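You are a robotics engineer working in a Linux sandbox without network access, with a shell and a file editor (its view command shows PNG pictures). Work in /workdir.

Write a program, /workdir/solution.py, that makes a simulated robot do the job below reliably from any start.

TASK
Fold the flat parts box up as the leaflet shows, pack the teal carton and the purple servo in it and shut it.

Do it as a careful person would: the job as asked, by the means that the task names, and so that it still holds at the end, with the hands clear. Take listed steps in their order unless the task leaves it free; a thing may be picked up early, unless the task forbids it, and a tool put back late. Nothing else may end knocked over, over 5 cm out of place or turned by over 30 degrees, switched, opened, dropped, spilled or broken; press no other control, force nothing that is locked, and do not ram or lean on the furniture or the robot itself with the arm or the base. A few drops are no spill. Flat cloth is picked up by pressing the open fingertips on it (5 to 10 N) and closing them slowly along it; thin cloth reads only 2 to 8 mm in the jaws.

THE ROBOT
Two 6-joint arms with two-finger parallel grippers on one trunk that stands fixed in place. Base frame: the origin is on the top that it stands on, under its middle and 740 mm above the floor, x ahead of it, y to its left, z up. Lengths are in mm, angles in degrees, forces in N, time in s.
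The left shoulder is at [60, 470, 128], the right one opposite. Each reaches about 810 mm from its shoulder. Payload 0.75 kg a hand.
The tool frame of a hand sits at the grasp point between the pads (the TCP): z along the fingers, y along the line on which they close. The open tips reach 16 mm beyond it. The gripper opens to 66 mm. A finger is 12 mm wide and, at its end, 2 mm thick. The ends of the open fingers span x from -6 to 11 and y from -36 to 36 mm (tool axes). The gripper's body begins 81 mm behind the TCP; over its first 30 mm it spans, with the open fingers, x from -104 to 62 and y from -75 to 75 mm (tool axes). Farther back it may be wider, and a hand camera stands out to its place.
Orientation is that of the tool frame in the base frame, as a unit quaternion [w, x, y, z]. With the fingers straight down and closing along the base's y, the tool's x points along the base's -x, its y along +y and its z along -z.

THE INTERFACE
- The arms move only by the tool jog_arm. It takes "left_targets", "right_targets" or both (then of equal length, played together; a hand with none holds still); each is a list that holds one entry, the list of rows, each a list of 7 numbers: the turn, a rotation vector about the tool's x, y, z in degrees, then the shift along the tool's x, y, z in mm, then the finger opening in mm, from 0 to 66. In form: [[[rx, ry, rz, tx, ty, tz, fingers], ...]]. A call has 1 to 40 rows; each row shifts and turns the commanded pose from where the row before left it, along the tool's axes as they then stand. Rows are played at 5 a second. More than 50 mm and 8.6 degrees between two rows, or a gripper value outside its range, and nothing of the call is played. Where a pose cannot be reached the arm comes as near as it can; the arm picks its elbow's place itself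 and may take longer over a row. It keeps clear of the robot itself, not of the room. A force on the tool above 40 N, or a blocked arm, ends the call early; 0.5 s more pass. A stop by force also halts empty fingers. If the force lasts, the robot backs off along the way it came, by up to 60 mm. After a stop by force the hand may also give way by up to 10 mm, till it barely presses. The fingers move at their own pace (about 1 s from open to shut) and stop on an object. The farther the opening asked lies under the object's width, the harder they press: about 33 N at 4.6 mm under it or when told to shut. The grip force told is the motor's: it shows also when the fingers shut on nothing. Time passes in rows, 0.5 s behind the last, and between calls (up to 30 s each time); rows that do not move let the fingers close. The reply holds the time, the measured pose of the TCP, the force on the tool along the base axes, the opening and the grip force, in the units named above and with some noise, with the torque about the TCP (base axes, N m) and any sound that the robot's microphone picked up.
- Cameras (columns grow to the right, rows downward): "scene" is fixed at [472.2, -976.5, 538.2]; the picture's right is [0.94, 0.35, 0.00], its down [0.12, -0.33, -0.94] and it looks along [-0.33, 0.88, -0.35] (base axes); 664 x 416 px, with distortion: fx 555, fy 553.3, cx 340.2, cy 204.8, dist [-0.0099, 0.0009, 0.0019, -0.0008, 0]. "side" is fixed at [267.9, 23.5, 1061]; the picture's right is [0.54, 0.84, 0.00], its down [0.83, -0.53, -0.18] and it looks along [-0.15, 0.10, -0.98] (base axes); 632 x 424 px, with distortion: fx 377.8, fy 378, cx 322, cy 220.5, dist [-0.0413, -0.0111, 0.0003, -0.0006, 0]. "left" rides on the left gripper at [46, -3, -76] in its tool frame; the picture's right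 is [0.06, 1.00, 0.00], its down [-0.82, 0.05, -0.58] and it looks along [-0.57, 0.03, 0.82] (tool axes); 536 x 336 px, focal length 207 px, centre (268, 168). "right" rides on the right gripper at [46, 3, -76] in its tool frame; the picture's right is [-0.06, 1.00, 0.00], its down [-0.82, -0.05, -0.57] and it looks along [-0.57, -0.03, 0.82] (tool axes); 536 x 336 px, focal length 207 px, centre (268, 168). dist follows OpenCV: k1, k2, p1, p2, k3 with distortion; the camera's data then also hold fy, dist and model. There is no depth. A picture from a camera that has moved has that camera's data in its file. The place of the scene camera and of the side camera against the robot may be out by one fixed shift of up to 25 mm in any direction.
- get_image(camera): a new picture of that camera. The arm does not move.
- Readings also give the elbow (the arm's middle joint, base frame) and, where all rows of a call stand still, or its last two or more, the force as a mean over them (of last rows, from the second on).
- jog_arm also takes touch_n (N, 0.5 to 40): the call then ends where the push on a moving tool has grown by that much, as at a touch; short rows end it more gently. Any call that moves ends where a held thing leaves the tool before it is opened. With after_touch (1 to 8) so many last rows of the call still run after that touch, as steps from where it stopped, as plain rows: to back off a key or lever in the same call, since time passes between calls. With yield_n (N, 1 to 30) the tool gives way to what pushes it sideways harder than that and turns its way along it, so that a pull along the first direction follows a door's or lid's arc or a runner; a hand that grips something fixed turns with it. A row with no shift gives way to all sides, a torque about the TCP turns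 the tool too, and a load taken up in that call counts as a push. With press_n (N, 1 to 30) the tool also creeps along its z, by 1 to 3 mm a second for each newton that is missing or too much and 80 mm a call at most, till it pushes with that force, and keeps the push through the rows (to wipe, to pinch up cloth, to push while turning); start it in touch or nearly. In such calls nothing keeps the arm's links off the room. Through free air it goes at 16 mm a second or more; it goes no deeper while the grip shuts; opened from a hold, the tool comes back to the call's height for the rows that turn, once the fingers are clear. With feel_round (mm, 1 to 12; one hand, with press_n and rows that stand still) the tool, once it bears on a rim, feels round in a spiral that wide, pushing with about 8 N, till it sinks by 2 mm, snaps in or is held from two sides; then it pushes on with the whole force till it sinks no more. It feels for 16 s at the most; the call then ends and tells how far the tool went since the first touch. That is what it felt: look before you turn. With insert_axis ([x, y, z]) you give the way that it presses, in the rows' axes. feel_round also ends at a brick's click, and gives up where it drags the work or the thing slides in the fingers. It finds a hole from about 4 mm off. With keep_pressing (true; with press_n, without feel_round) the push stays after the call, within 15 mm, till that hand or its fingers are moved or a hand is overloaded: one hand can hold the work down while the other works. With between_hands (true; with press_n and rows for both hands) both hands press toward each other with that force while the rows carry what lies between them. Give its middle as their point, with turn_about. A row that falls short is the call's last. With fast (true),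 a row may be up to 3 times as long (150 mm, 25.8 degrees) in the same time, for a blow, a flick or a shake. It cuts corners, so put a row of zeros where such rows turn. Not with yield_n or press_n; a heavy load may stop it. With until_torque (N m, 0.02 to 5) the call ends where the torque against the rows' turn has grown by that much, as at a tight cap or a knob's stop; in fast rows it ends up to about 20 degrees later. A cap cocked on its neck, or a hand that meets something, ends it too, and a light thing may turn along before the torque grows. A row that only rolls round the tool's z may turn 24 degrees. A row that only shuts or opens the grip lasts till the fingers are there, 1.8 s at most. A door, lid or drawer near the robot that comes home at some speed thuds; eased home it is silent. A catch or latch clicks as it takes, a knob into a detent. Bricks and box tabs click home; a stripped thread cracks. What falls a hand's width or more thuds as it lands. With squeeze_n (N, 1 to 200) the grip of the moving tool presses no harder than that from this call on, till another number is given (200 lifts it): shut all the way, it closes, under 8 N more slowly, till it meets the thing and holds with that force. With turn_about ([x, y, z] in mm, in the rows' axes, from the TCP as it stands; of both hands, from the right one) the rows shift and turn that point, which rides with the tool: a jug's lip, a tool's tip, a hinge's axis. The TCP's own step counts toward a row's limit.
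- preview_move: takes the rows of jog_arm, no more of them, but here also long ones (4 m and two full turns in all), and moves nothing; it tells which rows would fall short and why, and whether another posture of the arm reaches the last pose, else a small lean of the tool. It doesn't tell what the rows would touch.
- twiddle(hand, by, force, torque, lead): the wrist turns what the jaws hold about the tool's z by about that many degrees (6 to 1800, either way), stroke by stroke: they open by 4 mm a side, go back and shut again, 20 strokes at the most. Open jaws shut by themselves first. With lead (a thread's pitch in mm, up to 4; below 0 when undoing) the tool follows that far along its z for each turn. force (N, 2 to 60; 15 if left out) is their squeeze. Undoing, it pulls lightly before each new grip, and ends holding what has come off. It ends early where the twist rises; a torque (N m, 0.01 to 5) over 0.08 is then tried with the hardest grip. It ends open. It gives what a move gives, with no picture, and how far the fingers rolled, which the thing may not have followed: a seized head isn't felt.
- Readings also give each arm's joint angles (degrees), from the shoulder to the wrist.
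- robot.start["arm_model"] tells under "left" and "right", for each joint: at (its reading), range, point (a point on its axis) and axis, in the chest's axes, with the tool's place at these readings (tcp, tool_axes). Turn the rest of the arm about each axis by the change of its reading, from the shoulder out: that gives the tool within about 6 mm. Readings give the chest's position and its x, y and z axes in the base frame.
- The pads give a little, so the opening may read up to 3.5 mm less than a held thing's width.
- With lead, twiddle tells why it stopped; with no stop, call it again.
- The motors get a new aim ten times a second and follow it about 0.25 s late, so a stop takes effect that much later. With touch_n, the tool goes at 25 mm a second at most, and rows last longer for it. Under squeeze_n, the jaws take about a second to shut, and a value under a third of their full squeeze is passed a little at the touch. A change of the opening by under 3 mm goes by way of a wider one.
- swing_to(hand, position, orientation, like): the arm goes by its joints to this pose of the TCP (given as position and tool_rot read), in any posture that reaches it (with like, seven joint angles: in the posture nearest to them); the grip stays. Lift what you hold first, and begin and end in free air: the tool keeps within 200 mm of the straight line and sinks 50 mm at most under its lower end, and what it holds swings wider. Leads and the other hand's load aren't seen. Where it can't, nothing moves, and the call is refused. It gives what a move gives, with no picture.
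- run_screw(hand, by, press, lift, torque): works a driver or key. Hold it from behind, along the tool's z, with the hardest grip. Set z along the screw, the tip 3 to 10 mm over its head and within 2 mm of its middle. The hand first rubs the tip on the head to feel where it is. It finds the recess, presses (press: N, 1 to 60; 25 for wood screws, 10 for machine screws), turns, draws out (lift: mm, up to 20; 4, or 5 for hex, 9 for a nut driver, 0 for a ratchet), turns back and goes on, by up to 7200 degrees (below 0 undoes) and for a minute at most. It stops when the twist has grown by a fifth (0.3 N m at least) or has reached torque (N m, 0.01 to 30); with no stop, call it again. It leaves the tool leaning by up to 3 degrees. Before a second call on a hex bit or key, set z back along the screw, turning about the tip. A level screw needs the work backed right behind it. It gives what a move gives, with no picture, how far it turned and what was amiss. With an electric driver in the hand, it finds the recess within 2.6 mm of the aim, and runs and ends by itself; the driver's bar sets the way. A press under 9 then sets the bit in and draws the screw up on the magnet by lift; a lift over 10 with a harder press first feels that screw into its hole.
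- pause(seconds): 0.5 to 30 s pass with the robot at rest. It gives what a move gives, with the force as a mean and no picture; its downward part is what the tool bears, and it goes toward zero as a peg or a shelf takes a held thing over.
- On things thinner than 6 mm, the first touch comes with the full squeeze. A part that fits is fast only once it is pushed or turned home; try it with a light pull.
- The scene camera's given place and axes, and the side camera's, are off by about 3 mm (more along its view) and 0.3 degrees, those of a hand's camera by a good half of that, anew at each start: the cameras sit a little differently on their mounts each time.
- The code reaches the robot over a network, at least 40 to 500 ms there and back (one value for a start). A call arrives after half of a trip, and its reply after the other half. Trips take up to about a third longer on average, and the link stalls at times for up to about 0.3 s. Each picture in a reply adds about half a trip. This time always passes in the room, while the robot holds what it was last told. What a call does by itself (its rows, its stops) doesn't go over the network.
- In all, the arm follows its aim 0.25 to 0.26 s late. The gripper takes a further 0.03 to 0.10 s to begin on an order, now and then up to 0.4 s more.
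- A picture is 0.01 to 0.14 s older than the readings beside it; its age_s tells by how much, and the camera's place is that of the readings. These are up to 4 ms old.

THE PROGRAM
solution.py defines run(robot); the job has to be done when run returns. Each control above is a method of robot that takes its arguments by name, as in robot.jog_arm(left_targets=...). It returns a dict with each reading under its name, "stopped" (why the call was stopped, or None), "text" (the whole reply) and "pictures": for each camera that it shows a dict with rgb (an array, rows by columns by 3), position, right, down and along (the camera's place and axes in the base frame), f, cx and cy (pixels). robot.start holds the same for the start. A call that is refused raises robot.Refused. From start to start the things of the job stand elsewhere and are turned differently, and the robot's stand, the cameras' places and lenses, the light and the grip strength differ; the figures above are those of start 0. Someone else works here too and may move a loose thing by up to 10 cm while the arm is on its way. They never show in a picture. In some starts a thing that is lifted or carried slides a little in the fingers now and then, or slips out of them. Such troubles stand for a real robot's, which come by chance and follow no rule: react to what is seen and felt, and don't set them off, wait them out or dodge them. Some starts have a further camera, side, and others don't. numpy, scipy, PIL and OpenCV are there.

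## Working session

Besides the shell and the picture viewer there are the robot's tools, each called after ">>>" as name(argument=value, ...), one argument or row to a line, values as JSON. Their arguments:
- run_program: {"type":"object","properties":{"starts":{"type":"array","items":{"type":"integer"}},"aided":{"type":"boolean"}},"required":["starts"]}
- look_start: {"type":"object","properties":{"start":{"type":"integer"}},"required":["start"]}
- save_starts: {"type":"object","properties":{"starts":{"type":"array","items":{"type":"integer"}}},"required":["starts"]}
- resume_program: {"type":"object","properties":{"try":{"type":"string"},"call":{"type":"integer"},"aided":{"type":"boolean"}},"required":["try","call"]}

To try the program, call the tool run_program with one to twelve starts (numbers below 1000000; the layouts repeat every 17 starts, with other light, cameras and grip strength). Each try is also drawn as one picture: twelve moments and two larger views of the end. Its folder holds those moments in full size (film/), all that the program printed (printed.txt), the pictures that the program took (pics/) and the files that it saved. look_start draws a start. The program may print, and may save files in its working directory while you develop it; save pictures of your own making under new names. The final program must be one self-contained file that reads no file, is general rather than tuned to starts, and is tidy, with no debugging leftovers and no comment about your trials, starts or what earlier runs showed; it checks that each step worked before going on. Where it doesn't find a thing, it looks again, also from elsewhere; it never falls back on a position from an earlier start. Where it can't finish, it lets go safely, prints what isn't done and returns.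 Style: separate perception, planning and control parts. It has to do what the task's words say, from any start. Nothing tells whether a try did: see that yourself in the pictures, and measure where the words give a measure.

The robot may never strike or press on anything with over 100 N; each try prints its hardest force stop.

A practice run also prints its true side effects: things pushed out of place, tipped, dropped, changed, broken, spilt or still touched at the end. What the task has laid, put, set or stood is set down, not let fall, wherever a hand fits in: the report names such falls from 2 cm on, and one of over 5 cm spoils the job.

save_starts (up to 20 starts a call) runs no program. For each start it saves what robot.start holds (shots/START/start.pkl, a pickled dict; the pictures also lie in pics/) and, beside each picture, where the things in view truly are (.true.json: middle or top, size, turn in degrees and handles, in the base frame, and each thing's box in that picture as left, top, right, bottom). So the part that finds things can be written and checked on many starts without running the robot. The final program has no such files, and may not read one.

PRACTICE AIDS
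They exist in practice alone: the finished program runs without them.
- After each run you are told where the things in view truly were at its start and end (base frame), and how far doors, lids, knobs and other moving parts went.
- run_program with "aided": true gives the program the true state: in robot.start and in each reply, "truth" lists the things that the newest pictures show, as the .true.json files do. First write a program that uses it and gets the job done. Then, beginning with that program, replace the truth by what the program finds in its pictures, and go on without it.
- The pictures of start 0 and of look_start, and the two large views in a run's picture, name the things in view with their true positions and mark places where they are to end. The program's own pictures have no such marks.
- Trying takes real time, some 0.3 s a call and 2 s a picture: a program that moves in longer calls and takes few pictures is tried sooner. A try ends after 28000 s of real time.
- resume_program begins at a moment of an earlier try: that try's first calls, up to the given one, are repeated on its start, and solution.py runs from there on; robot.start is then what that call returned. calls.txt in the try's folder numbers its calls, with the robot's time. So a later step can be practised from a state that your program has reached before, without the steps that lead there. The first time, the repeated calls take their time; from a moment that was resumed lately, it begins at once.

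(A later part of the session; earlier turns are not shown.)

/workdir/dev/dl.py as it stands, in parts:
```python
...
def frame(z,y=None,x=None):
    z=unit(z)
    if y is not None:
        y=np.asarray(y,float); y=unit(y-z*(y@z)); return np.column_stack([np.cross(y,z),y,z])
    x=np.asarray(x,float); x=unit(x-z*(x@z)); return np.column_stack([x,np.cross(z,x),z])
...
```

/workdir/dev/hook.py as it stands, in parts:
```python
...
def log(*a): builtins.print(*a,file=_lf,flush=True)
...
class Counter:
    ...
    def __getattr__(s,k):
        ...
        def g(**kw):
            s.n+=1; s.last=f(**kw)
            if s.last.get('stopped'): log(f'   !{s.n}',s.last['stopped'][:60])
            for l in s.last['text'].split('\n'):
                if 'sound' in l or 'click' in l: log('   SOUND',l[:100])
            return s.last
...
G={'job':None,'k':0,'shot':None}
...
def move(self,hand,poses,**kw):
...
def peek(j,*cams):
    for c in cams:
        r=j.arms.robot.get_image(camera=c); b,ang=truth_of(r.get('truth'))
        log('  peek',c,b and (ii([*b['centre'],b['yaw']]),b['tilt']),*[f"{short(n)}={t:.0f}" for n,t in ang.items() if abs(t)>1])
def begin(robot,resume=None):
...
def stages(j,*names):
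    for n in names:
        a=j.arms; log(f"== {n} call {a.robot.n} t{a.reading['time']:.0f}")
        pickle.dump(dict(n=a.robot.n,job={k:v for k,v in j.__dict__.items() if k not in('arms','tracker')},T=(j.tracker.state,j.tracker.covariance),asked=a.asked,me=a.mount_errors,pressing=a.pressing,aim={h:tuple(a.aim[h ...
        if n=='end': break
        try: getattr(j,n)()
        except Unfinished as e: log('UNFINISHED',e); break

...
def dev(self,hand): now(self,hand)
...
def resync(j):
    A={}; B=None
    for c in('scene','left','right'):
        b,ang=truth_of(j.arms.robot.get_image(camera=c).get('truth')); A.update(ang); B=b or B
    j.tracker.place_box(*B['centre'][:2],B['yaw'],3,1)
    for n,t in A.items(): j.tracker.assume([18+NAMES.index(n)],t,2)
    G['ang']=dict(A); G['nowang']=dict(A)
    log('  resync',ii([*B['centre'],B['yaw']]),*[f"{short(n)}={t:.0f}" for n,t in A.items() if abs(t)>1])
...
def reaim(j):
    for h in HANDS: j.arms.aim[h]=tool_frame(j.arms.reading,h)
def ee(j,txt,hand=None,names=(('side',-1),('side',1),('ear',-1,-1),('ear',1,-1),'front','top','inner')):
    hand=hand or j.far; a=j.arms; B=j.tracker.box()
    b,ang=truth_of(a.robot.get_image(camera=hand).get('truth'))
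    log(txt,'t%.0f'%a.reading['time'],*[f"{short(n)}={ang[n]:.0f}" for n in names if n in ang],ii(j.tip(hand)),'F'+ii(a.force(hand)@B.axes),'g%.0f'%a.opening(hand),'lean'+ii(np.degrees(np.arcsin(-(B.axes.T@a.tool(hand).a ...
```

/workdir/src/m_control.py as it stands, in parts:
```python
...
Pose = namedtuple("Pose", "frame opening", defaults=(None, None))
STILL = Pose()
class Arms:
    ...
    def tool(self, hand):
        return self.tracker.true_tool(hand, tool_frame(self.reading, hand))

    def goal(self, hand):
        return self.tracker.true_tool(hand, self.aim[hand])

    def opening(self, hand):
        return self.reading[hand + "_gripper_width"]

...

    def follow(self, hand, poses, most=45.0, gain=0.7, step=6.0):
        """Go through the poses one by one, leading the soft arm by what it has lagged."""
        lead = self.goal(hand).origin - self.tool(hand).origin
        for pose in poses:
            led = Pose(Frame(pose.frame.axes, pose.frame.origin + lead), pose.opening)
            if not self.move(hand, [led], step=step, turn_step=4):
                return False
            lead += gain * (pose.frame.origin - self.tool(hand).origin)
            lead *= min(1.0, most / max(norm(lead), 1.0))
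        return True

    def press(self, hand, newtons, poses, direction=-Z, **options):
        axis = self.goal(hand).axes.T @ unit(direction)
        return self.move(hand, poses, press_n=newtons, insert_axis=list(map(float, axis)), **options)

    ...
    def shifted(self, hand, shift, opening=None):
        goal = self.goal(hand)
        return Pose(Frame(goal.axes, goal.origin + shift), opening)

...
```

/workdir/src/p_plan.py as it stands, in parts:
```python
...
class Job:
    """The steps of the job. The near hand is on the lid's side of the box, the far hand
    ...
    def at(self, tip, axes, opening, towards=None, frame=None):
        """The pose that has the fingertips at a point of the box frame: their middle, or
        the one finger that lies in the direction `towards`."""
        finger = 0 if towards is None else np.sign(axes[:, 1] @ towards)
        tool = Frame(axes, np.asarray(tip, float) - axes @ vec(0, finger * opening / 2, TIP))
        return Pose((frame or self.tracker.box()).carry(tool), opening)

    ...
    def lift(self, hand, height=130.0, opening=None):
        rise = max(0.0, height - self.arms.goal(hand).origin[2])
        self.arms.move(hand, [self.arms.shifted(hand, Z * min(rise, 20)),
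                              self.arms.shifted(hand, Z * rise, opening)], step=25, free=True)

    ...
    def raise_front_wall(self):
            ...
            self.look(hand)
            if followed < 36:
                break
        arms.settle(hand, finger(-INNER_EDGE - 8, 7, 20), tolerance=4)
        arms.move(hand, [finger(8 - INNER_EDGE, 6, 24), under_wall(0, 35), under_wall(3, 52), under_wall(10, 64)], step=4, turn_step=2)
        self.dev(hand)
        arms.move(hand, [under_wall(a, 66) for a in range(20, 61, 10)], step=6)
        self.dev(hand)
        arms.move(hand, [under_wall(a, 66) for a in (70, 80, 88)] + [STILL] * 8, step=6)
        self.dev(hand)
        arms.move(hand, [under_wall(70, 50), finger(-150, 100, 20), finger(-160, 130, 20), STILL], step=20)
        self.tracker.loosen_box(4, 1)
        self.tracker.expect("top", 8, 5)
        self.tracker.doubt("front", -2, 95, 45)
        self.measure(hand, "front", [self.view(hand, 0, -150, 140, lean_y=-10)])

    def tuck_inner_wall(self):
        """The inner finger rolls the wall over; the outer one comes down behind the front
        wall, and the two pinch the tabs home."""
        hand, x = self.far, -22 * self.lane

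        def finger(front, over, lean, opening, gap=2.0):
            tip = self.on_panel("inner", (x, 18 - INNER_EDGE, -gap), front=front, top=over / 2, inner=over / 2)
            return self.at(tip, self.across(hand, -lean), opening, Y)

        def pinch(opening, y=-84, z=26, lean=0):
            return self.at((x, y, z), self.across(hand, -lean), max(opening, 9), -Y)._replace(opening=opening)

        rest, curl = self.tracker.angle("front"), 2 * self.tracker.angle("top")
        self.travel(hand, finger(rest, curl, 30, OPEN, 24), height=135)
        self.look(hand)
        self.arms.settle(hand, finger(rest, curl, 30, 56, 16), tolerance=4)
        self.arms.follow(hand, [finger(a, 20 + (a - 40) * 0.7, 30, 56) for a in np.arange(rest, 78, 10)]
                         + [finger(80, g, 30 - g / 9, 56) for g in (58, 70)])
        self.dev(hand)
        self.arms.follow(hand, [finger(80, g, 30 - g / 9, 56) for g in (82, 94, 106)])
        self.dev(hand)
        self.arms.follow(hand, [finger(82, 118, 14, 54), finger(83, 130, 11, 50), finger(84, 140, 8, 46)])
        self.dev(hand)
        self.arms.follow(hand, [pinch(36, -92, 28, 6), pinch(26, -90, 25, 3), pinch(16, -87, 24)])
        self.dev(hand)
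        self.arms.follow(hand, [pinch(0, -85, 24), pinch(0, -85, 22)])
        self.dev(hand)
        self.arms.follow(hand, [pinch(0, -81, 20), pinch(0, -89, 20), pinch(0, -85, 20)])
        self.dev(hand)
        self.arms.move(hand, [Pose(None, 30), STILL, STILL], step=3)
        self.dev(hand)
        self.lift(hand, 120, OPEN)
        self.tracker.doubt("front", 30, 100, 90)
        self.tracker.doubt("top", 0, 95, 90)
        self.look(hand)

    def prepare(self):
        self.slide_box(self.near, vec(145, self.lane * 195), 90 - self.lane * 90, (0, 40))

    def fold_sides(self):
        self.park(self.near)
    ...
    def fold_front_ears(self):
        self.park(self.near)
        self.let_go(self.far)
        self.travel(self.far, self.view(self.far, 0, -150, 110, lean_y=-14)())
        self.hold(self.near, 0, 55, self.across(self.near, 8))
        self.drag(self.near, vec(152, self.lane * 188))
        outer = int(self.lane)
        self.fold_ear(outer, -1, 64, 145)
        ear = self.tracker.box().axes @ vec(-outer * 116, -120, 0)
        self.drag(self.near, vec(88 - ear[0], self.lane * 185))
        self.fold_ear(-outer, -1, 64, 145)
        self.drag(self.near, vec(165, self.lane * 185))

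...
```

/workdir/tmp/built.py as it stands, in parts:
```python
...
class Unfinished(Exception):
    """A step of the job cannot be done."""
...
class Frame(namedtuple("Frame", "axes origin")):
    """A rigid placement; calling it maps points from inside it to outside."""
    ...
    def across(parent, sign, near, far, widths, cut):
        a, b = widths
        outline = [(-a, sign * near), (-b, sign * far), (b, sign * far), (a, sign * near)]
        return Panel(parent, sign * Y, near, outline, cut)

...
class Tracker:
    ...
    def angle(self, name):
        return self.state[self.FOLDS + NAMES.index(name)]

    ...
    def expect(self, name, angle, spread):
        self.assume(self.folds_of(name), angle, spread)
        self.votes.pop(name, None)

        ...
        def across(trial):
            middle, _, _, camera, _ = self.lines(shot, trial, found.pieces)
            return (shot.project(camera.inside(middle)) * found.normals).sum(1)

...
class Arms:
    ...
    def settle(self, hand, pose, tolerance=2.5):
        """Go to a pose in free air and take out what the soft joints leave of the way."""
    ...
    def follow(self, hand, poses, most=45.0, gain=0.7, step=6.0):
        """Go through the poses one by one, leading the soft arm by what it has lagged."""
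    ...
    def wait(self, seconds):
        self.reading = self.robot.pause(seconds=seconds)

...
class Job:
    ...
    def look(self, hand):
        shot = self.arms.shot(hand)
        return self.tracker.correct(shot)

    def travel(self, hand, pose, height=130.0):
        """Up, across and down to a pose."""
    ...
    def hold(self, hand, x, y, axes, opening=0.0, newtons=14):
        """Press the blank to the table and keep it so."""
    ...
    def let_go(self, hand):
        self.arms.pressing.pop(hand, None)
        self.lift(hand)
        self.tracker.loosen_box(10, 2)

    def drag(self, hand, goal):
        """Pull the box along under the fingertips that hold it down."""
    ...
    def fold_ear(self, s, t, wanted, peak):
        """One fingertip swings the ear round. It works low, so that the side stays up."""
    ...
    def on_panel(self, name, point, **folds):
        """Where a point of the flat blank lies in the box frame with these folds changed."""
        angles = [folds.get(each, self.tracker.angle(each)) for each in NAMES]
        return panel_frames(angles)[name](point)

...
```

>>> resume_program(
  try="035_start4",
  call=153,
  aided=true,
)

```text
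start 4: the program ran to its end; ended at 429 s after 129 calls; force stops 0; side effects: post box is still touched; post box inner is still touched; picture: runs/043_start4/film.png
truly, at the start (base frame, mm): flat parts box middle [182.0, -202.0, 2.0], turned -176.0 degrees; teal carton middle [59.0, 181.0, 8.0], turned -84.0 degrees; flat parts box inside top [182.0, -204.0, 3.0], turned -176.0 degrees; purple servo middle [138.0, 244.0, 10.0], turned -82.0 degrees; flat parts box left front ear middle [294.0, -86.0, 2.0], turned to -0.0 degrees (shut 90.0, open 0.0); red t-shirt middle [337.0, 247.0, 40.0]; flat parts box inner wall middle [169.0, -27.0, 2.0], turned to -0.0 degrees (shut 90.0, open 0.0); box leaflet middle [470.0, -198.0, 133.0], turned -81.0 degrees; flat parts box wall top middle [172.0, -59.0, 2.0], turned to -0.0 degrees (shut 90.0, open 0.0); white basket middle [325.0, 265.0, 30.0], turned -90.0 degrees; flat parts box front wall middle [174.0, -91.0, 2.0], turned to -0.0 degrees (shut 90.0, open 0.0); flat parts box left side middle [303.0, -193.0, 2.0], turned to 0.0 degrees (shut 90.0, open 0.0); flat parts box left back ear middle [310.0, -300.0, 2.0], turned to 0.0 degrees (shut 90.0, open 0.0); flat parts box back wall middle [191.0, -312.0, 2.0], turned to -0.0 degrees (shut 90.0, open 0.0); flat parts box left lid wing middle [308.0, -413.0, 2.0], turned to 0.0 degrees (shut 90.0, open 0.0); flat parts box lid middle [198.0, -418.0, 2.0], turned to 0.0 degrees (shut 90.0, open 0.0)
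truly, at the end (base frame, mm): flat parts box middle [160.0, -110.0, 2.0], turned -174.0 degrees; teal carton middle [59.0, 181.0, 8.0], turned -84.0 degrees; flat parts box inside top [160.0, -111.0, 3.0], turned -174.0 degrees; purple servo middle [138.0, 244.0, 10.0], turned -82.0 degrees; flat parts box inner wall middle [153.0, -43.0, 37.0], turned to 111.3 degrees (shut 90.0, open 0.0); flat parts box front wall middle [151.0, -28.0, 31.0], turned to 89.0 degrees (shut 90.0, open 0.0); flat parts box wall top middle [151.0, -30.0, 62.0], turned to 48.8 degrees (shut 90.0, open 0.0); flat parts box back wall middle [172.0, -220.0, 2.0], turned to 0.1 degrees (shut 90.0, open 0.0); flat parts box right front ear middle [89.0, -38.0, 31.0], turned to 89.5 degrees (shut 90.0, open 0.0); flat parts box right back ear middle [106.0, -196.0, 31.0], turned to 86.6 degrees (shut 90.0, open 0.0); flat parts box left back ear middle [231.0, -183.0, 31.0], turned to 84.8 degrees (shut 90.0, open 0.0); flat parts box right side middle [68.0, -120.0, 31.0], turned to 88.6 degrees (shut 90.0, open 0.0); flat parts box left side middle [252.0, -100.0, 31.0], turned to 88.7 degrees (shut 90.0, open 0.0); flat parts box lid middle [183.0, -325.0, 2.0], turned to -0.1 degrees (shut 90.0, open 0.0); flat parts box right lid wing middle [75.0, -340.0, 2.0], turned to 0.1 degrees (shut 90.0, open 0.0); flat parts box left lid wing middle [292.0, -316.0, 2.0], turned to 0.1 degrees (shut 90.0, open 0.0)
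truly, parts that move: flat parts box left front ear turns from 90 (shut) to 0 (open) degrees: -0 at the start, -0 to 105.9 on the way, 89.5 at the end; flat parts box inner wall turns from 90 (shut) to 0 (open) degrees: -0 at the start, -0 to 123.9 on the way, 111.3 at the end; flat parts box wall top turns from 90 (shut) to 0 (open) degrees: -0 at the start, -0 to 59.2 on the way, 48.8 at the end; flat parts box front wall turns from 90 (shut) to 0 (open) degrees: -0 at the start, -0 to 94.2 on the way, 89 at the end; flat parts box left side turns from 90 (shut) to 0 (open) degrees: 0 at the start, 0 to 89.7 on the way, 88.7 at the end; flat parts box left back ear turns from 90 (shut) to 0 (open) degrees: 0 at the start, 0 to 85.2 on the way, 84.8 at the end; flat parts box back wall turns from 90 (shut) to 0 (open) degrees: -0 at the start, -0 to 0.2 on the way, 0.1 at the end; flat parts box left lid wing turns from 90 (shut) to 0 (open) degrees: 0 at the start, 0 to 0.1 on the way, 0.1 at the end
```

```bash
cd /workdir; W=190 dev/L | grep -v keep_press | tail -32
```

```text
 L6l 61/122 (168 -180 -174) T(168 -173 -174) top=12/8 inner=4/8
 L7l 46/100 (166 -182 -173) T(168 -172 -174) s-=86/84 e--=84/79 top=12/8 inner=4/8
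== advance call 195 t326
 L8l 44/109 (160 -120 -173) T(163 -119 -174) s+=83/87 e+-=79/71 front=44/47
== end call 199 t334
 L9l 21/87 (160 -121 -173) T(163 -119 -174) s+=83/87
70 t347 s-=83 s+=79 e--=98 e+-=95 front=91 top=27 inner=11 (0 -85 80) F(-1 -11 4) g56 lean(1 -24) T(163 -118 2 -174 0)
106 t350 s-=83 s+=80 e--=100 e+-=96 front=91 top=32 inner=62 (-0 -72 61) F(1 -16 15) g56 lean(1 -22) T(163 -118 1 -174 0)
140 t354 s-=83 s+=83 e--=92 e+-=92 front=91 top=25 inner=100 (-1 -66 47) F(1 -9 24) g48 lean(1 -15) T(163 -118 1 -174 0)
wait t363 s-=87 s+=87 e--=90 e+-=90 front=90 top=47 inner=117 (-1 -78 17) F(0 2 4) g47 lean(1 -11) T(163 -118 2 -174 0)
16 t366 s-=88 s+=88 e--=90 e+-=90 front=90 top=49 inner=124 (-1 -74 24) F(-1 -7 3) g17 lean(1 -3) T(162 -116 2 -174 0)
wait t372 s-=88 s+=88 e--=90 e+-=90 front=90 top=53 inner=122 (-1 -75 22) F(-1 -4 3) g16 lean(1 -2) T(162 -116 2 -174 0)
11 t374 s-=88 s+=88 e--=90 e+-=90 front=90 top=58 inner=121 (0 -76 15) F(-1 21 4) g13 lean(1 -3) T(162 -116 2 -174 0)
26 t376 s-=88 s+=88 e--=90 e+-=90 front=90 top=50 inner=119 (0 -75 21) F(0 -13 0) g26 lean(1 -1) T(162 -116 2 -174 0)
11 t378 s-=88 s+=88 e--=90 e+-=90 front=90 top=59 inner=121 (1 -77 13) F(-1 19 1) g12 lean(1 -2) T(162 -115 2 -174 0)
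26 t380 s-=88 s+=88 e--=90 e+-=90 front=90 top=49 inner=115 (-0 -73 26) F(0 -13 -1) g27 lean(1 -2) T(162 -115 2 -174 0)
11 t383 s-=88 s+=88 e--=90 e+-=90 front=90 top=58 inner=121 (-0 -77 15) F(0 11 1) g12 lean(1 -2) T(162 -115 2 -174 0)
26 t385 s-=88 s+=88 e--=90 e+-=90 front=90 top=50 inner=116 (-1 -74 23) F(1 -14 -0) g26 lean(1 -1) T(162 -115 2 -174 0)
0 t387 s-=88 s+=88 e--=90 e+-=90 front=90 top=59 inner=120 (-1 -75 21) F(1 15 13) g9 lean(1 -3) T(162 -115 2 -174 0)
13 t390 s-=88 s+=88 e--=90 e+-=90 front=90 top=59 inner=120 (-0 -77 8) F(-1 14 11) g13 lean(1 -3) T(162 -115 2 -174 0)
above t398 s-=87 s+=86 e--=88 e+-=88 front=72 top=34 inner=80 (-0 -86 65) F(-1 12 -2) g26 lean(0 -28) T(162 -115 2 -174 0)
roof t403 s-=90 s+=90 e--=90 e+-=90 front=88 top=44 inner=111 (-0 -77 48) F(-1 20 13) g26 lean(1 -33) T(162 -115 2 -174 0)
wait t409 s-=90 s+=90 e--=90 e+-=90 front=88 top=47 inner=108 (0 -78 48) F(0 18 12) g26 lean(1 -33) T(162 -114 2 -174 0)
 !269 stopped in row 2 (left hand): the held thing left the tool; 
#271 run34 F (-4 -74 23) lag(0 1 0) F(1 8 -1) g27 q(82 35 77 -6 61 88) 
16 t420 s-=89 s+=89 e--=90 e+-=90 front=89 top=47 inner=111 (-4 -74 23) F(1 8 -1) g27 lean(1 -4) T(160 -109 1 -174 0)
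 !273 stopped in row 2 (left hand): the held thing left the tool; 
#275 run35 F (-4 -80 22) lag(0 1 0) F(-0 -0 1) g11 q(82 36 75 -6 65 88) 
11 t424 s-=89 s+=89 e--=90 e+-=90 front=90 top=55 inner=121 (-4 -80 22) F(-0 -0 1) g11 lean(0 -1) T(160 -110 2 -174 0)
0 t426 s-=89 s+=89 e--=90 e+-=90 front=90 top=59 inner=120 (-4 -80 22) F(-1 4 15) g8 lean(0 -1) T(160 -110 1 -174 0)
30 t428 s-=89 s+=89 e--=90 e+-=90 front=89 top=49 inner=111 (3 -75 20) F(-0 -11 -0) g31 lean(0 -1) T(160 -110 2 -174 0)
282 428.5 s get_image
```

```bash
cd /workdir; cat > solution.py <<'E'
exec(open('/workdir/dev/hook.py').read())
def run(robot):
    G['cheat']=1; G['maxfails']=6; G['quiet']=1
    j=begin(robot,('035_start4','fold_front')); resync(j); reaim(j); a=j.arms; F=j.far
    j.travel(F,j.at((0,-150,100),j.across(F,-7),OPEN),height=100)
    j.let_go(j.near); j.hold(j.near,0,55,j.across(j.near,8)); j.drag(j.near,vec(200,-182))
    j.fold_ear(1,-1,64,158); j.drag(j.near,vec(165,-182)); j.fold_ear(-1,-1,64,158)
    Job.dev=lambda s,h:None
    stages(j,'fold_front','advance','end')
    x=0
    def finger(front, over, lean, opening, gap=2.0, r=27):
        tip = j.on_panel("inner", (x, r - INNER_EDGE, -gap), front=front, top=over*.6, inner=over*.4)
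        return j.at(tip, j.across(F, -lean), opening, Y)
    def pinch(opening, y=-84, z=26, lean=0):
        return j.at((x, y, z), j.across(F, -lean), max(opening, 9), -Y)._replace(opening=opening)
    rest=44
    j.travel(F, finger(rest, 16, 30, OPEN, 24), height=135); j.look(F)
    a.settle(F, finger(rest, 16, 30, 56, 16), tolerance=4); ee(j,'start')
    a.follow(F, [finger(q, 20 + (q - 40), 30, 56) for q in (44,52,60)]+ [finger(66, g, 30 - g / 9, 56) for g in (55, 70)]); ee(j,'70')
    a.follow(F, [finger(70, g, 30 - g / 9, 56) for g in (82, 94)]); ee(j,'94')
    a.follow(F, [finger(74, g, 30 - g / 9, 56) for g in (106,118)],most=38); ee(j,'118')
    a.wait(5); ee(j,'wait')
    a.follow(F, [finger(78, 130, 11, 50), finger(82, 140, 8, 46)],most=38); ee(j,'140')
    a.wait(5); ee(j,'wait')
    a.follow(F, [pinch(36, -88, 28, 6), pinch(26, -86, 22, 3)],most=35); ee(j,'26')
    a.follow(F, [pinch(16, -85, 20)],most=35); ee(j,'16')
    a.follow(F,[pinch(11,-85,16)]*2,most=30); ee(j,'11')
    a.follow(F,[pinch(0,-85,16)]*2,most=28); ee(j,'0')
    a.follow(F,[pinch(30,-90,24)]*2,most=28); ee(j,'30')
E
```

```text
(no output)
```

>>> resume_program(
  try="035_start4",
  call=153,
  aided=true,
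)

```text
start 4: the program ran to its end; ended at 417 s after 110 calls; force stops 2, the hardest at 40 N; side effects: post box is still touched; post box inner is still touched; picture: runs/044_start4/film.png
truly, at the start (base frame, mm): flat parts box middle [182.0, -202.0, 2.0], turned -176.0 degrees; teal carton middle [59.0, 181.0, 8.0], turned -84.0 degrees; flat parts box inside top [182.0, -204.0, 3.0], turned -176.0 degrees; purple servo middle [138.0, 244.0, 10.0], turned -82.0 degrees; flat parts box left front ear middle [294.0, -86.0, 2.0], turned to -0.0 degrees (shut 90.0, open 0.0); red t-shirt middle [337.0, 247.0, 40.0]; flat parts box inner wall middle [169.0, -27.0, 2.0], turned to -0.0 degrees (shut 90.0, open 0.0); box leaflet middle [470.0, -198.0, 133.0], turned -81.0 degrees; flat parts box wall top middle [172.0, -59.0, 2.0], turned to -0.0 degrees (shut 90.0, open 0.0); white basket middle [325.0, 265.0, 30.0], turned -90.0 degrees; flat parts box front wall middle [174.0, -91.0, 2.0], turned to -0.0 degrees (shut 90.0, open 0.0); flat parts box left side middle [303.0, -193.0, 2.0], turned to 0.0 degrees (shut 90.0, open 0.0); flat parts box left back ear middle [310.0, -300.0, 2.0], turned to 0.0 degrees (shut 90.0, open 0.0); flat parts box back wall middle [191.0, -312.0, 2.0], turned to -0.0 degrees (shut 90.0, open 0.0); flat parts box left lid wing middle [308.0, -413.0, 2.0], turned to 0.0 degrees (shut 90.0, open 0.0); flat parts box lid middle [198.0, -418.0, 2.0], turned to 0.0 degrees (shut 90.0, open 0.0)
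truly, at the end (base frame, mm): flat parts box middle [163.0, -109.0, 2.0], turned -173.0 degrees; teal carton middle [59.0, 181.0, 8.0], turned -84.0 degrees; flat parts box inside top [163.0, -111.0, 3.0], turned -173.0 degrees; purple servo middle [138.0, 244.0, 10.0], turned -82.0 degrees; flat parts box front wall middle [153.0, -28.0, 31.0], turned to 89.0 degrees (shut 90.0, open 0.0); flat parts box inner wall middle [154.0, -40.0, 33.0], turned to 90.4 degrees (shut 90.0, open 0.0); flat parts box wall top middle [153.0, -31.0, 60.0], turned to 78.5 degrees (shut 90.0, open 0.0); flat parts box back wall middle [176.0, -219.0, 2.0], turned to 0.1 degrees (shut 90.0, open 0.0); flat parts box right back ear middle [110.0, -196.0, 31.0], turned to 86.5 degrees (shut 90.0, open 0.0); flat parts box right front ear middle [92.0, -39.0, 31.0], turned to 89.6 degrees (shut 90.0, open 0.0); flat parts box left back ear middle [234.0, -183.0, 31.0], turned to 84.7 degrees (shut 90.0, open 0.0); flat parts box right side middle [72.0, -120.0, 31.0], turned to 89.8 degrees (shut 90.0, open 0.0); flat parts box left side middle [254.0, -99.0, 31.0], turned to 89.8 degrees (shut 90.0, open 0.0); flat parts box lid middle [188.0, -324.0, 2.0], turned to -0.1 degrees (shut 90.0, open 0.0); flat parts box right lid wing middle [80.0, -340.0, 2.0], turned to 0.1 degrees (shut 90.0, open 0.0); flat parts box left lid wing middle [297.0, -315.0, 2.0], turned to 0.1 degrees (shut 90.0, open 0.0)
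truly, parts that move: flat parts box left front ear turns from 90 (shut) to 0 (open) degrees: -0 at the start, -0 to 155.6 on the way, 89.6 at the end; flat parts box inner wall turns from 90 (shut) to 0 (open) degrees: -0 at the start, -0 to 90.4 on the way, 90.4 at the end; flat parts box wall top turns from 90 (shut) to 0 (open) degrees: -0 at the start, -0 to 96.4 on the way, 78.5 at the end; flat parts box front wall turns from 90 (shut) to 0 (open) degrees: -0 at the start, -0 to 91.6 on the way, 89 at the end; flat parts box left side turns from 90 (shut) to 0 (open) degrees: 0 at the start, 0 to 90 on the way, 89.8 at the end; flat parts box left back ear turns from 90 (shut) to 0 (open) degrees: 0 at the start, 0 to 85.2 on the way, 84.7 at the end; flat parts box back wall turns from 90 (shut) to 0 (open) degrees: -0 at the start, -0 to 0.2 on the way, 0.1 at the end; flat parts box left lid wing turns from 90 (shut) to 0 (open) degrees: 0 at the start, 0 to 0.1 on the way, 0.1 at the end
```

```bash
cd /workdir; W=190 dev/L | grep -v keep_press | tail -32
```

```text
/workdir/runs/044_start4
 resync (161 -161 2 -174) e--=80 e++=87 e-+=85 s-=75 e+-=71 s+=72
 now T(197 -175 2 -174 0) e+-=152
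 L3l 47/109 (197 -181 -174) T(197 -175 -174) e+-=84/85[5]
 now T(174 -175 2 -174 0) e--=156 e+-=84
 L5l 59/127 (176 -181 -173) T(174 -175 -174) e--=89/91[5]
== fold_front call 187 t304
 L8l 10/21 (175 -181 -174) T(174 -175 -174) top=11/6[7] inner=3/6
 !202 stopped in row 10 (left hand): the force on the tool passed 
#204 raise_front_wall946 F (-3 -30 110) lag(-0 -0 -0) F(-1 2 4) g65 q(80 40 53 1 62 81) 
 L9l 36/73 (177 -181 -174) T(175 -176 -175) front=48/49[18] inner=4/8
 L10l 63/126 (176 -181 -174) T(176 -175 -175) inner=4/8
 L11l 43/85 (173 -182 -174) T(176 -174 -174) s-=87/85 inner=4/8
== advance call 219 t366
 L12l 54/117 (162 -120 -175) T(163 -117 -174) s+=85/86 front=45/48
== end call 223 t374
start t378 s-=86 s+=85 e--=88 e+-=84 front=45 top=11 inner=3 (-1 -181 48) F(1 -9 -0) g56 lean(0 -31) T(163 -116 2 -174 0)
70 t384 s-=86 s+=84 e--=89 e+-=89 front=84 top=13 inner=3 (-0 -111 73) F(1 -11 0) g56 lean(0 -23) T(163 -116 2 -174 0)
94 t386 s-=86 s+=83 e--=103 e+-=97 front=91 top=27 inner=9 (-1 -97 68) F(-1 -16 3) g55 lean(0 -21) T(163 -116 1 -174 0)
118 t389 s-=86 s+=84 e--=113 e+-=102 front=92 top=63 inner=14 (-1 -88 59) F(-0 -16 16) g55 lean(0 -19) T(163 -116 1 -174 0)
wait t395 s-=86 s+=85 e--=107 e+-=104 front=91 top=70 inner=13 (-1 -87 57) F(1 -12 13) g55 lean(0 -19) T(163 -116 1 -174 0)
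 !244 stopped in row 3 (left hand): the force on the tool passed i
#246 run23 F (-1 -83 61) lag(-0 -0 0) F(-1 7 4) g48 q(80 25 87 -1 52 83) 
140 t400 s-=86 s+=86 e--=104 e+-=104 front=91 top=73 inner=9 (-1 -83 61) F(-1 7 4) g48 lean(1 -13) T(163 -116 1 -174 0)
wait t405 s-=86 s+=86 e--=103 e+-=103 front=91 top=72 inner=9 (-1 -83 61) F(-1 4 3) g48 lean(1 -13) T(163 -116 2 -174 0)
26 t408 s-=90 s+=90 e--=90 e+-=90 front=89 top=96 inner=62 (-1 -71 23) F(-0 -9 3) g26 lean(-0 -5) T(163 -115 2 -174 0)
16 t410 s-=90 s+=90 e--=90 e+-=90 front=89 top=96 inner=66 (-0 -73 22) F(-1 -5 2) g21 lean(0 -2) T(163 -112 2 -174 0)
11 t412 s-=90 s+=90 e--=90 e+-=90 front=89 top=85 inner=80 (0 -75 23) F(-2 15 17) g18 lean(0 -4) T(163 -112 1 -174 0)
0 t415 s-=90 s+=90 e--=90 e+-=90 front=89 top=79 inner=89 (0 -76 23) F(-1 15 26) g16 lean(0 -5) T(163 -112 1 -174 0)
30 t417 s-=90 s+=90 e--=90 e+-=90 front=89 top=78 inner=90 (1 -83 9) F(1 -3 -1) g32 lean(0 -2) T(163 -109 2 -173 0)
263 417.2 s get_image
```

```bash
cd /workdir; python3 - <<'E'
p='src/m_control.py'; s=open(p).read()
a=s.index('    def follow('); b=s.index('    def press(')
s=s[:a]+'''    def follow(self, hand, poses, most=(12, 12, 32), gain=0.7, step=6.0):
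        """Go through the poses one by one, leading the soft arm by what it has lagged."""
        lead, most = self.goal(hand).origin - self.tool(hand).origin, vec(*most)
        for pose in poses:
            led = Frame(pose.frame.axes, pose.frame.origin + lead.clip(-most, most))
            done = self.move(hand, [Pose(led, pose.opening)], step=step, turn_step=4)
            lead = (lead.clip(-most, most) + gain * (pose.frame.origin - self.tool(hand).origin)) * done

    def relax(self, hand):
        """Command the place where the hand is, so that it stops pushing."""
        self.move(hand, [Pose(Frame(self.goal(hand).axes, self.tool(hand).origin))], step=15)

'''+s[b:]
open(p,'w').write(s)
p='src/p_plan.py'; s=open(p).read()
s=s.replace("for a in (70, 80, 88)] + [STILL] * 8","for a in (70, 79)] + [STILL] * 8")
a=s.index('    def tuck_inner_wall'); b=s.index('    def prepare')
s=s[:a]+'''    def tuck_inner_wall(self):
        """The inner finger rolls the wall over close to its top; the outer one comes down
        behind the front wall, and the two pinch the tabs home."""
        hand, arms = self.far, self.arms

        def finger(y, z, lean, opening=56):
            return self.at((0, y, z), self.across(hand, -lean), opening, Y)

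        def behind_wall(angle, lean=30, opening=56):
            return finger(-WALL_Y - 92 * cos(angle), 92 * sin(angle), lean, opening)

        rest = self.tracker.angle("front") - 10
        self.travel(hand, behind_wall(rest - 4, opening=OPEN), height=135)
        self.look(hand)
        arms.settle(hand, behind_wall(rest), tolerance=4)
        arms.follow(hand, [behind_wall(a) for a in np.linspace(rest + 15, 75, 3)]
                    + [finger(-85, 88, 25), finger(-76, 84, 23), finger(-68, 78, 22)])
        self.dev(hand)
        arms.follow(hand, [finger(-61, 70, 20), finger(-57, 62, 18)])
        self.dev(hand)
        for y in (-55, -53, -50, -47, -44):
            arms.follow(hand, [finger(y, max(32, self.tip(hand, Y)[2] - 14), 12, 50)])
            self.dev(hand)
            if self.tip(hand, Y)[2] < 42:
                break
        arms.follow(hand, [finger(-54, 28, 6, 36), finger(-60, 22, 3, 26)], most=(12, 12, 15))
        self.dev(hand)
        arms.relax(hand)
        arms.follow(hand, [finger(-68, 22, 2, 16), finger(-75, 22, 2, 9)._replace(opening=0)], most=(6, 6, 4))
        self.dev(hand)
        for _ in range(4):
            if arms.opening(hand) < 11:
                break
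            arms.move(hand, [arms.shifted(hand, Z * 7), STILL, STILL], step=3)
            self.dev(hand)
        arms.move(hand, [arms.shifted(hand, -Z * 22), STILL, STILL], step=4)
        self.dev(hand)
        arms.relax(hand)
        arms.move(hand, [Pose(None, 40), STILL, STILL], step=3)
        self.dev(hand)
        self.lift(hand, 120, OPEN)
        self.tracker.expect("front", 90, 1)
        self.tracker.expect("top", 90, 1)
        self.look(hand)

'''+s[b:]
s=s.replace("self.fold_ear(outer, -1, 64, 145)","self.fold_ear(outer, -1, 76, 158)").replace("self.fold_ear(-outer, -1, 64, 145)","self.fold_ear(-outer, -1, 76, 158)")
open(p,'w').write(s)
p='dev/hook.py'; s=open(p).read()
s=s.replace("if 'sound' in l or 'click' in l: log('   SOUND',l[:100])","if any(w in l.lower() for w in('sound','click','heard','thud')): log('   SOUND',l[:100],[k for k in s.last if not k.startswith(('left','right','chest'))])")
open(p,'w').write(s)
E
cat > solution.py <<'E'
exec(open('/workdir/dev/hook.py').read())
def run(robot):
    G['cheat']=1; G['maxfails']=6; G['quiet']=1
    j=begin(robot,('035_start4','fold_front')); resync(j); reaim(j); a=j.arms; F=j.far
    j.travel(F,j.at((0,-150,100),j.across(F,-7),OPEN),height=100)
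    j.let_go(j.near); j.hold(j.near,0,55,j.across(j.near,8)); j.drag(j.near,vec(200,-182))
    j.fold_ear(1,-1,64,158); j.drag(j.near,vec(165,-182))
    Job.dev=lambda s,h:ee(s,'>',h)
    stages(j,'fold_front','advance','tuck_inner_wall','end'); peek(j,'scene')
E
```

```text
(no output)
```

>>> resume_program(
  try="035_start4",
  call=153,
  aided=true,
)

```text
start 4: the program ran to its end; ended at 408 s after 113 calls; force stops 3, the hardest at 41 N; side effects: post box is still touched; post box inner is still touched; picture: runs/045_start4/film.png
truly, at the start (base frame, mm): flat parts box middle [182.0, -202.0, 2.0], turned -176.0 degrees; teal carton middle [59.0, 181.0, 8.0], turned -84.0 degrees; flat parts box inside top [182.0, -204.0, 3.0], turned -176.0 degrees; purple servo middle [138.0, 244.0, 10.0], turned -82.0 degrees; flat parts box left front ear middle [294.0, -86.0, 2.0], turned to -0.0 degrees (shut 90.0, open 0.0); red t-shirt middle [337.0, 247.0, 40.0]; flat parts box inner wall middle [169.0, -27.0, 2.0], turned to -0.0 degrees (shut 90.0, open 0.0); box leaflet middle [470.0, -198.0, 133.0], turned -81.0 degrees; flat parts box wall top middle [172.0, -59.0, 2.0], turned to -0.0 degrees (shut 90.0, open 0.0); white basket middle [325.0, 265.0, 30.0], turned -90.0 degrees; flat parts box front wall middle [174.0, -91.0, 2.0], turned to -0.0 degrees (shut 90.0, open 0.0); flat parts box left side middle [303.0, -193.0, 2.0], turned to 0.0 degrees (shut 90.0, open 0.0); flat parts box left back ear middle [310.0, -300.0, 2.0], turned to 0.0 degrees (shut 90.0, open 0.0); flat parts box back wall middle [191.0, -312.0, 2.0], turned to -0.0 degrees (shut 90.0, open 0.0); flat parts box left lid wing middle [308.0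, -413.0, 2.0], turned to 0.0 degrees (shut 90.0, open 0.0); flat parts box lid middle [198.0, -418.0, 2.0], turned to 0.0 degrees (shut 90.0, open 0.0)
truly, at the end (base frame, mm): flat parts box middle [163.0, -117.0, 2.0], turned -174.0 degrees; teal carton middle [59.0, 181.0, 8.0], turned -84.0 degrees; flat parts box inside top [163.0, -118.0, 3.0], turned -174.0 degrees; purple servo middle [138.0, 244.0, 10.0], turned -82.0 degrees; flat parts box inner wall middle [153.0, -18.0, 92.0], turned to -0.6 degrees (shut 90.0, open 0.0); flat parts box back wall middle [174.0, -227.0, 2.0], turned to 0.2 degrees (shut 90.0, open 0.0); flat parts box wall top middle [153.0, -19.0, 61.0], turned to 16.3 degrees (shut 90.0, open 0.0); flat parts box right back ear middle [96.0, -204.0, 40.0], turned to 86.6 degrees (shut 90.0, open 0.0); flat parts box left back ear middle [246.0, -190.0, 39.0], turned to 84.7 degrees (shut 90.0, open 0.0); flat parts box front wall middle [154.0, -27.0, 29.0], turned to 73.0 degrees (shut 90.0, open 0.0); flat parts box left front ear middle [230.0, -27.0, 39.0], turned to 82.2 degrees (shut 90.0, open 0.0); flat parts box right front ear middle [79.0, -45.0, 40.0], turned to 85.8 degrees (shut 90.0, open 0.0); flat parts box right side middle [61.0, -127.0, 28.0], turned to 66.8 degrees (shut 90.0, open 0.0); flat parts box left side middle [265.0, -106.0, 29.0], turned to 67.8 degrees (shut 90.0, open 0.0); flat parts box lid middle [185.0, -332.0, 2.0], turned to -0.2 degrees (shut 90.0, open 0.0); flat parts box right lid wing middle [77.0, -346.0, 2.0], turned to 0.1 degrees (shut 90.0, open 0.0)
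truly, parts that move: flat parts box left front ear turns from 90 (shut) to 0 (open) degrees: -0 at the start, -0 to 142.7 on the way, 82.2 at the end; flat parts box inner wall turns from 90 (shut) to 0 (open) degrees: -0 at the start, -24 to 41.5 on the way, -0.6 at the end; flat parts box wall top turns from 90 (shut) to 0 (open) degrees: -0 at the start, -0 to 51.8 on the way, 16.3 at the end; flat parts box front wall turns from 90 (shut) to 0 (open) degrees: -0 at the start, -0.2 to 103.9 on the way, 73 at the end; flat parts box left side turns from 90 (shut) to 0 (open) degrees: 0 at the start, 0 to 86.3 on the way, 67.8 at the end; flat parts box left back ear turns from 90 (shut) to 0 (open) degrees: 0 at the start, 0 to 85.2 on the way, 84.7 at the end; flat parts box back wall turns from 90 (shut) to 0 (open) degrees: -0 at the start, -0 to 0.2 on the way, 0.2 at the end; flat parts box left lid wing turns from 90 (shut) to 0 (open) degrees: 0 at the start, 0 to 0.1 on the way, 0.1 at the end
```

```bash
cd /workdir; W=190 dev/L | grep -v keep_press | tail -32
```

```text
> t339 s-=86 s+=72 e--=83 e+-=85 front=45 top=11 inner=4 (-87 -38 87) F(2 -8 -5) g66 lean(-8 -20) T(173 -175 2 -174 0)
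 L9l 44/84 (170 -182 -175) T(173 -175 -174) s-=86/85 e--=83/80
> t348 s-=86 s+=85 e--=83 e+-=85 front=45 top=11 inner=4 (88 -38 77) F(1 3 -7) g66 lean(9 -19) T(173 -175 2 -174 0)
== advance call 212 t348
 L10l 52/122 (160 -123 -175) T(162 -119 -174) s+=85/85 front=43/44
== tuck_inner_wall call 216 t356
 L11l 18/60 (160 -124 -175) T(162 -119 -174) e--=80/80 front=-0/44 top=52/8 inner=25/6
> t370 s-=84 s+=85 e--=81 e+-=85 front=46 top=32 inner=22 (-1 -96 69) F(0 -12 0) g56 lean(1 -23) T(162 -119 2 -174 0)
> t372 s-=82 s+=84 e--=84 e+-=85 front=62 top=34 inner=20 (-1 -80 70) F(2 -22 21) g57 lean(1 -21) T(162 -119 1 -174 0)
> t373 s-=82 s+=84 e--=86 e+-=86 front=70 top=38 inner=20 (-2 -74 69) F(1 -21 26) g50 lean(1 -16) T(162 -119 1 -174 0)
 !234 stopped in row 3 (left hand): the force on the tool passed i
#236 tuck_inner_wall976 F (-1 -68 72) lag(-0 0 0) F(-0 -3 1) g50 q(80 25 85 -2 50 85) 
> t378 s-=82 s+=84 e--=87 e+-=87 front=76 top=30 inner=14 (-1 -68 72) F(-0 -3 1) g50 lean(1 -18) T(162 -119 1 -174 0)
> t379 s-=82 s+=84 e--=85 e+-=86 front=69 top=28 inner=14 (-1 -75 67) F(1 -15 2) g50 lean(0 -13) T(162 -119 2 -174 0)
> t380 s-=82 s+=84 e--=87 e+-=87 front=76 top=30 inner=14 (-2 -68 69) F(1 -15 20) g50 lean(0 -14) T(162 -119 1 -174 0)
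> t382 s-=82 s+=84 e--=88 e+-=89 front=84 top=36 inner=14 (-2 -59 72) F(0 -7 29) g48 lean(1 -17) T(162 -119 1 -174 0)
 !244 stopped in row 5 (left hand): the force on the tool passed i
#246 tuck_inner_wall980 F (-2 -62 70) lag(-0 -0 0) F(-1 7 3) g37 q(80 28 78 -1 57 84) 
 !247 stopped in row 4 (left hand): the held thing left the tool; 
#249 tuck_inner_wall980 F (-2 -65 68) lag(-0 -0 0) F(-1 6 3) g26 q(80 29 78 -2 59 84) 
> t391 s-=81 s+=83 e--=91 e+-=90 front=90 top=20 inner=-1 (-2 -65 68) F(-1 6 3) g26 lean(1 -12) T(162 -118 1 -174 0)
 !252 stopped in row 4 (left hand): the held thing left the tool; 
#254 tuck_inner_wall983 F (-2 -70 66) lag(-0 -2 -0) F(-0 2 2) g16 q(80 29 77 -1 61 84) 
> t399 s-=77 s+=80 e--=125 e+-=139 front=96 top=15 inner=-19 (-2 -69 64) F(2 -22 29) g6 lean(0 -7) T(163 -118 1 -174 0)
 !257 stopped in row 6 (left hand): the force on the tool passed i
#259 tuck_inner_wall990 F (-2 -64 63) lag(0 -1 0) F(1 -5 1) g2 q(81 32 72 -2 65 84) 
> t404 s-=67 s+=67 e--=136 e+-=137 front=104 top=2 inner=-23 (-2 -64 63) F(1 -5 1) g2 lean(1 -8) T(163 -118 1 -174 0)
> t406 s-=67 s+=67 e--=89 e+-=89 front=88 top=15 inner=-3 (-2 -62 68) F(-1 6 6) g40 lean(1 -9) T(163 -118 2 -174 0)
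 L12l 18/61 (161 -123 -175) T(163 -117 -174) s-=68/85 s+=67/85 front=73/90 top=16/90 inner=-1/90
== end call 265 t408
 peek scene ('(163 -117 2 -174)', 0) top=16 e++=87 e-+=85 front=73 e--=82 e+-=86 s+=67 s-=68
266 408.3 s get_image
```

```bash
cd /workdir; python3 - <<'E'
p='src/p_plan.py'; s=open(p).read()
a=s.index('        def behind_wall('); b=s.index('        arms.follow(hand, [finger(-54, 28, 6, 36)')
s=s[:a]+'''        def behind_wall(angle, opening):
            return finger(-WALL_Y - 92 * cos(angle), 92 * sin(angle), 30, opening)

        _, y, z = self.on_panel("inner", (0, -INNER_EDGE - 4, 0))
        self.travel(hand, finger(y - 10, z + 30, 30, OPEN), height=135)
        self.look(hand)
        _, y, z = self.on_panel("inner", (0, -INNER_EDGE - 4, 0))
        arms.settle(hand, finger(y - 18, z + 10, 30, 16), tolerance=4)
        rest = self.tracker.angle("front")
        arms.follow(hand, [finger(y - 16, z - 12, 30, 16), finger(y - 8, z - 26, 30, 16)]
                    + [behind_wall(a, 16 if a < 65 else 50) for a in np.linspace(rest + 8, 75, 3)]
                    + [finger(-85, 88, 25), finger(-76, 84, 23), finger(-68, 78, 22)])
        self.dev(hand)
        arms.follow(hand, [finger(-61, 70, 20), finger(-57, 62, 18)])
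        self.dev(hand)
        for y in (-55, -51, -46, -41):
            for _ in range(3):
                arms.follow(hand, [finger(y, max(32, self.tip(hand, Y)[2] - 14), 12, 50)])
                self.dev(hand)
                if self.tip(hand, Y)[2] < 42:
                    break
            else:
                arms.relax(hand)
                arms.follow(hand, [finger(y, 76, 12, 50), finger(y + 5, 74, 12, 50)])
                continue
            break
        else:
            raise Unfinished("the inner wall would not go down")
'''+s[b:]
open(p,'w').write(s)
E
```

```text
(no output)
```

>>> resume_program(
  try="035_start4",
  call=153,
  aided=true,
)

```text
start 4: the program ran to its end; ended at 405 s after 117 calls; force stops 1, the hardest at 40 N; side effects: post box is still touched; post box roll is still touched; post box inner is still touched; picture: runs/046_start4/film.png
truly, at the start (base frame, mm): flat parts box middle [182.0, -202.0, 2.0], turned -176.0 degrees; teal carton middle [59.0, 181.0, 8.0], turned -84.0 degrees; flat parts box inside top [182.0, -204.0, 3.0], turned -176.0 degrees; purple servo middle [138.0, 244.0, 10.0], turned -82.0 degrees; flat parts box left front ear middle [294.0, -86.0, 2.0], turned to -0.0 degrees (shut 90.0, open 0.0); red t-shirt middle [337.0, 247.0, 40.0]; flat parts box inner wall middle [169.0, -27.0, 2.0], turned to -0.0 degrees (shut 90.0, open 0.0); box leaflet middle [470.0, -198.0, 133.0], turned -81.0 degrees; flat parts box wall top middle [172.0, -59.0, 2.0], turned to -0.0 degrees (shut 90.0, open 0.0); white basket middle [325.0, 265.0, 30.0], turned -90.0 degrees; flat parts box front wall middle [174.0, -91.0, 2.0], turned to -0.0 degrees (shut 90.0, open 0.0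); flat parts box left side middle [303.0, -193.0, 2.0], turned to 0.0 degrees (shut 90.0, open 0.0); flat parts box left back ear middle [310.0, -300.0, 2.0], turned to 0.0 degrees (shut 90.0, open 0.0); flat parts box back wall middle [191.0, -312.0, 2.0], turned to -0.0 degrees (shut 90.0, open 0.0); flat parts box left lid wing middle [308.0, -413.0, 2.0], turned to 0.0 degrees (shut 90.0, open 0.0); flat parts box lid middle [198.0, -418.0, 2.0], turned to 0.0 degrees (shut 90.0, open 0.0)
truly, at the end (base frame, mm): flat parts box middle [162.0, -119.0, 2.0], turned -173.0 degrees; teal carton middle [59.0, 181.0, 8.0], turned -84.0 degrees; flat parts box inside top [162.0, -120.0, 3.0], turned -173.0 degrees; purple servo middle [138.0, 244.0, 10.0], turned -82.0 degrees; flat parts box inner wall middle [155.0, -62.0, 69.0], turned to 45.6 degrees (shut 90.0, open 0.0); flat parts box wall top middle [152.0, -32.0, 62.0], turned to 44.2 degrees (shut 90.0, open 0.0); flat parts box back wall middle [175.0, -229.0, 2.0], turned to 0.2 degrees (shut 90.0, open 0.0); flat parts box front wall middle [152.0, -34.0, 30.0], turned to 82.0 degrees (shut 90.0, open 0.0); flat parts box right back ear middle [107.0, -205.0, 33.0], turned to 86.5 degrees (shut 90.0, open 0.0); flat parts box left back ear middle [235.0, -192.0, 32.0], turned to 84.7 degrees (shut 90.0, open 0.0); flat parts box right front ear middle [89.0, -48.0, 33.0], turned to 88.5 degrees (shut 90.0, open 0.0); flat parts box left front ear middle [216.0, -33.0, 32.0], turned to 88.7 degrees (shut 90.0, open 0.0); flat parts box right side middle [69.0, -129.0, 31.0], turned to 85.4 degrees (shut 90.0, open 0.0); flat parts box left side middle [255.0, -108.0, 31.0], turned to 86.5 degrees (shut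 90.0, open 0.0); flat parts box lid middle [187.0, -333.0, 2.0], turned to -0.2 degrees (shut 90.0, open 0.0); flat parts box right lid wing middle [78.0, -349.0, 2.0], turned to 0.1 degrees (shut 90.0, open 0.0)
truly, parts that move: flat parts box left front ear turns from 90 (shut) to 0 (open) degrees: -0 at the start, -0 to 107.1 on the way, 88.7 at the end; flat parts box inner wall turns from 90 (shut) to 0 (open) degrees: -0 at the start, -0 to 75.2 on the way, 45.6 at the end; flat parts box wall top turns from 90 (shut) to 0 (open) degrees: -0 at the start, -0 to 64.9 on the way, 44.2 at the end; flat parts box front wall turns from 90 (shut) to 0 (open) degrees: -0 at the start, -0 to 92.2 on the way, 82 at the end; flat parts box left side turns from 90 (shut) to 0 (open) degrees: 0 at the start, 0 to 86.6 on the way, 86.5 at the end; flat parts box left back ear turns from 90 (shut) to 0 (open) degrees: 0 at the start, 0 to 85.2 on the way, 84.7 at the end; flat parts box back wall turns from 90 (shut) to 0 (open) degrees: -0 at the start, -0 to 0.2 on the way, 0.2 at the end; flat parts box left lid wing turns from 90 (shut) to 0 (open) degrees: 0 at the start, 0 to 0 on the way, 0 at the end
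```

```bash
cd /workdir; W=190 dev/L | grep -v keep_press | sed -n '/== advance/,$p'
```

```text
== advance call 212 t349
 L10l 46/120 (157 -122 -174) T(161 -121 -174) s+=85/87 front=42/45
== tuck_inner_wall call 216 t357
> t371 s-=83 s+=84 e--=94 e+-=95 front=91 top=22 inner=8 (-1 -94 71) F(1 -14 2) g56 lean(1 -24) T(161 -120 2 -174 0)
> t374 s-=83 s+=84 e--=106 e+-=110 front=92 top=61 inner=14 (-1 -81 60) F(0 -19 12) g56 lean(1 -21) T(161 -120 1 -174 0)
> t375 s-=83 s+=84 e--=106 e+-=111 front=92 top=62 inner=18 (-2 -78 61) F(1 -31 23) g48 lean(1 -15) T(161 -121 1 -174 0)
 !234 stopped in row 3 (left hand): the force on the tool passed i
#236 tuck_inner_wall980 F (-2 -75 63) lag(-0 3 2) F(0 -2 2) g47 q(81 25 88 -3 49 86) 
> t379 s-=84 s+=84 e--=104 e+-=103 front=92 top=64 inner=12 (-2 -75 63) F(0 -2 2) g47 lean(1 -16) T(161 -121 2 -174 0)
> t380 s-=84 s+=84 e--=102 e+-=101 front=91 top=62 inner=15 (-2 -77 63) F(-0 -11 7) g50 lean(0 -14) T(161 -121 1 -174 0)
> t384 s-=84 s+=84 e--=99 e+-=99 front=91 top=62 inner=15 (-2 -73 65) F(-1 -4 9) g49 lean(0 -13) T(162 -120 1 -174 0)
> t385 s-=84 s+=84 e--=98 e+-=98 front=91 top=58 inner=34 (-1 -70 59) F(-2 -4 15) g49 lean(0 -14) T(162 -120 1 -174 0)
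> t386 s-=85 s+=85 e--=89 e+-=89 front=88 top=54 inner=75 (2 -73 42) F(-2 6 8) g51 lean(0 -14) T(162 -120 2 -174 0)
> t392 s-=85 s+=85 e--=88 e+-=88 front=81 top=47 inner=48 (-1 -68 65) F(-0 -6 4) g50 lean(0 -12) T(162 -119 2 -173 0)
> t393 s-=85 s+=85 e--=88 e+-=88 front=82 top=52 inner=54 (-1 -66 56) F(-0 2 5) g50 lean(0 -13) T(162 -119 2 -173 0)
> t394 s-=86 s+=86 e--=89 e+-=89 front=83 top=52 inner=68 (-1 -68 46) F(0 5 8) g51 lean(0 -14) T(162 -119 2 -173 0)
> t399 s-=87 s+=86 e--=89 e+-=88 front=82 top=45 inner=47 (-1 -62 67) F(1 -4 5) g50 lean(0 -13) T(162 -119 2 -173 0)
> t400 s-=87 s+=86 e--=89 e+-=89 front=86 top=42 inner=44 (-1 -59 68) F(-1 6 19) g50 lean(0 -15) T(162 -119 1 -173 0)
> t402 s-=86 s+=86 e--=89 e+-=89 front=86 top=41 inner=43 (-1 -59 69) F(-2 8 28) g50 lean(0 -16) T(162 -119 1 -173 0)
UNFINISHED the inner wall would not go down
 peek scene ('(162 -119 2 -173)', 0) inner=46 top=44 front=82 e++=86 e-+=85 e+-=88 e--=89 s+=85 s-=86
270 404.7 s get_image
```

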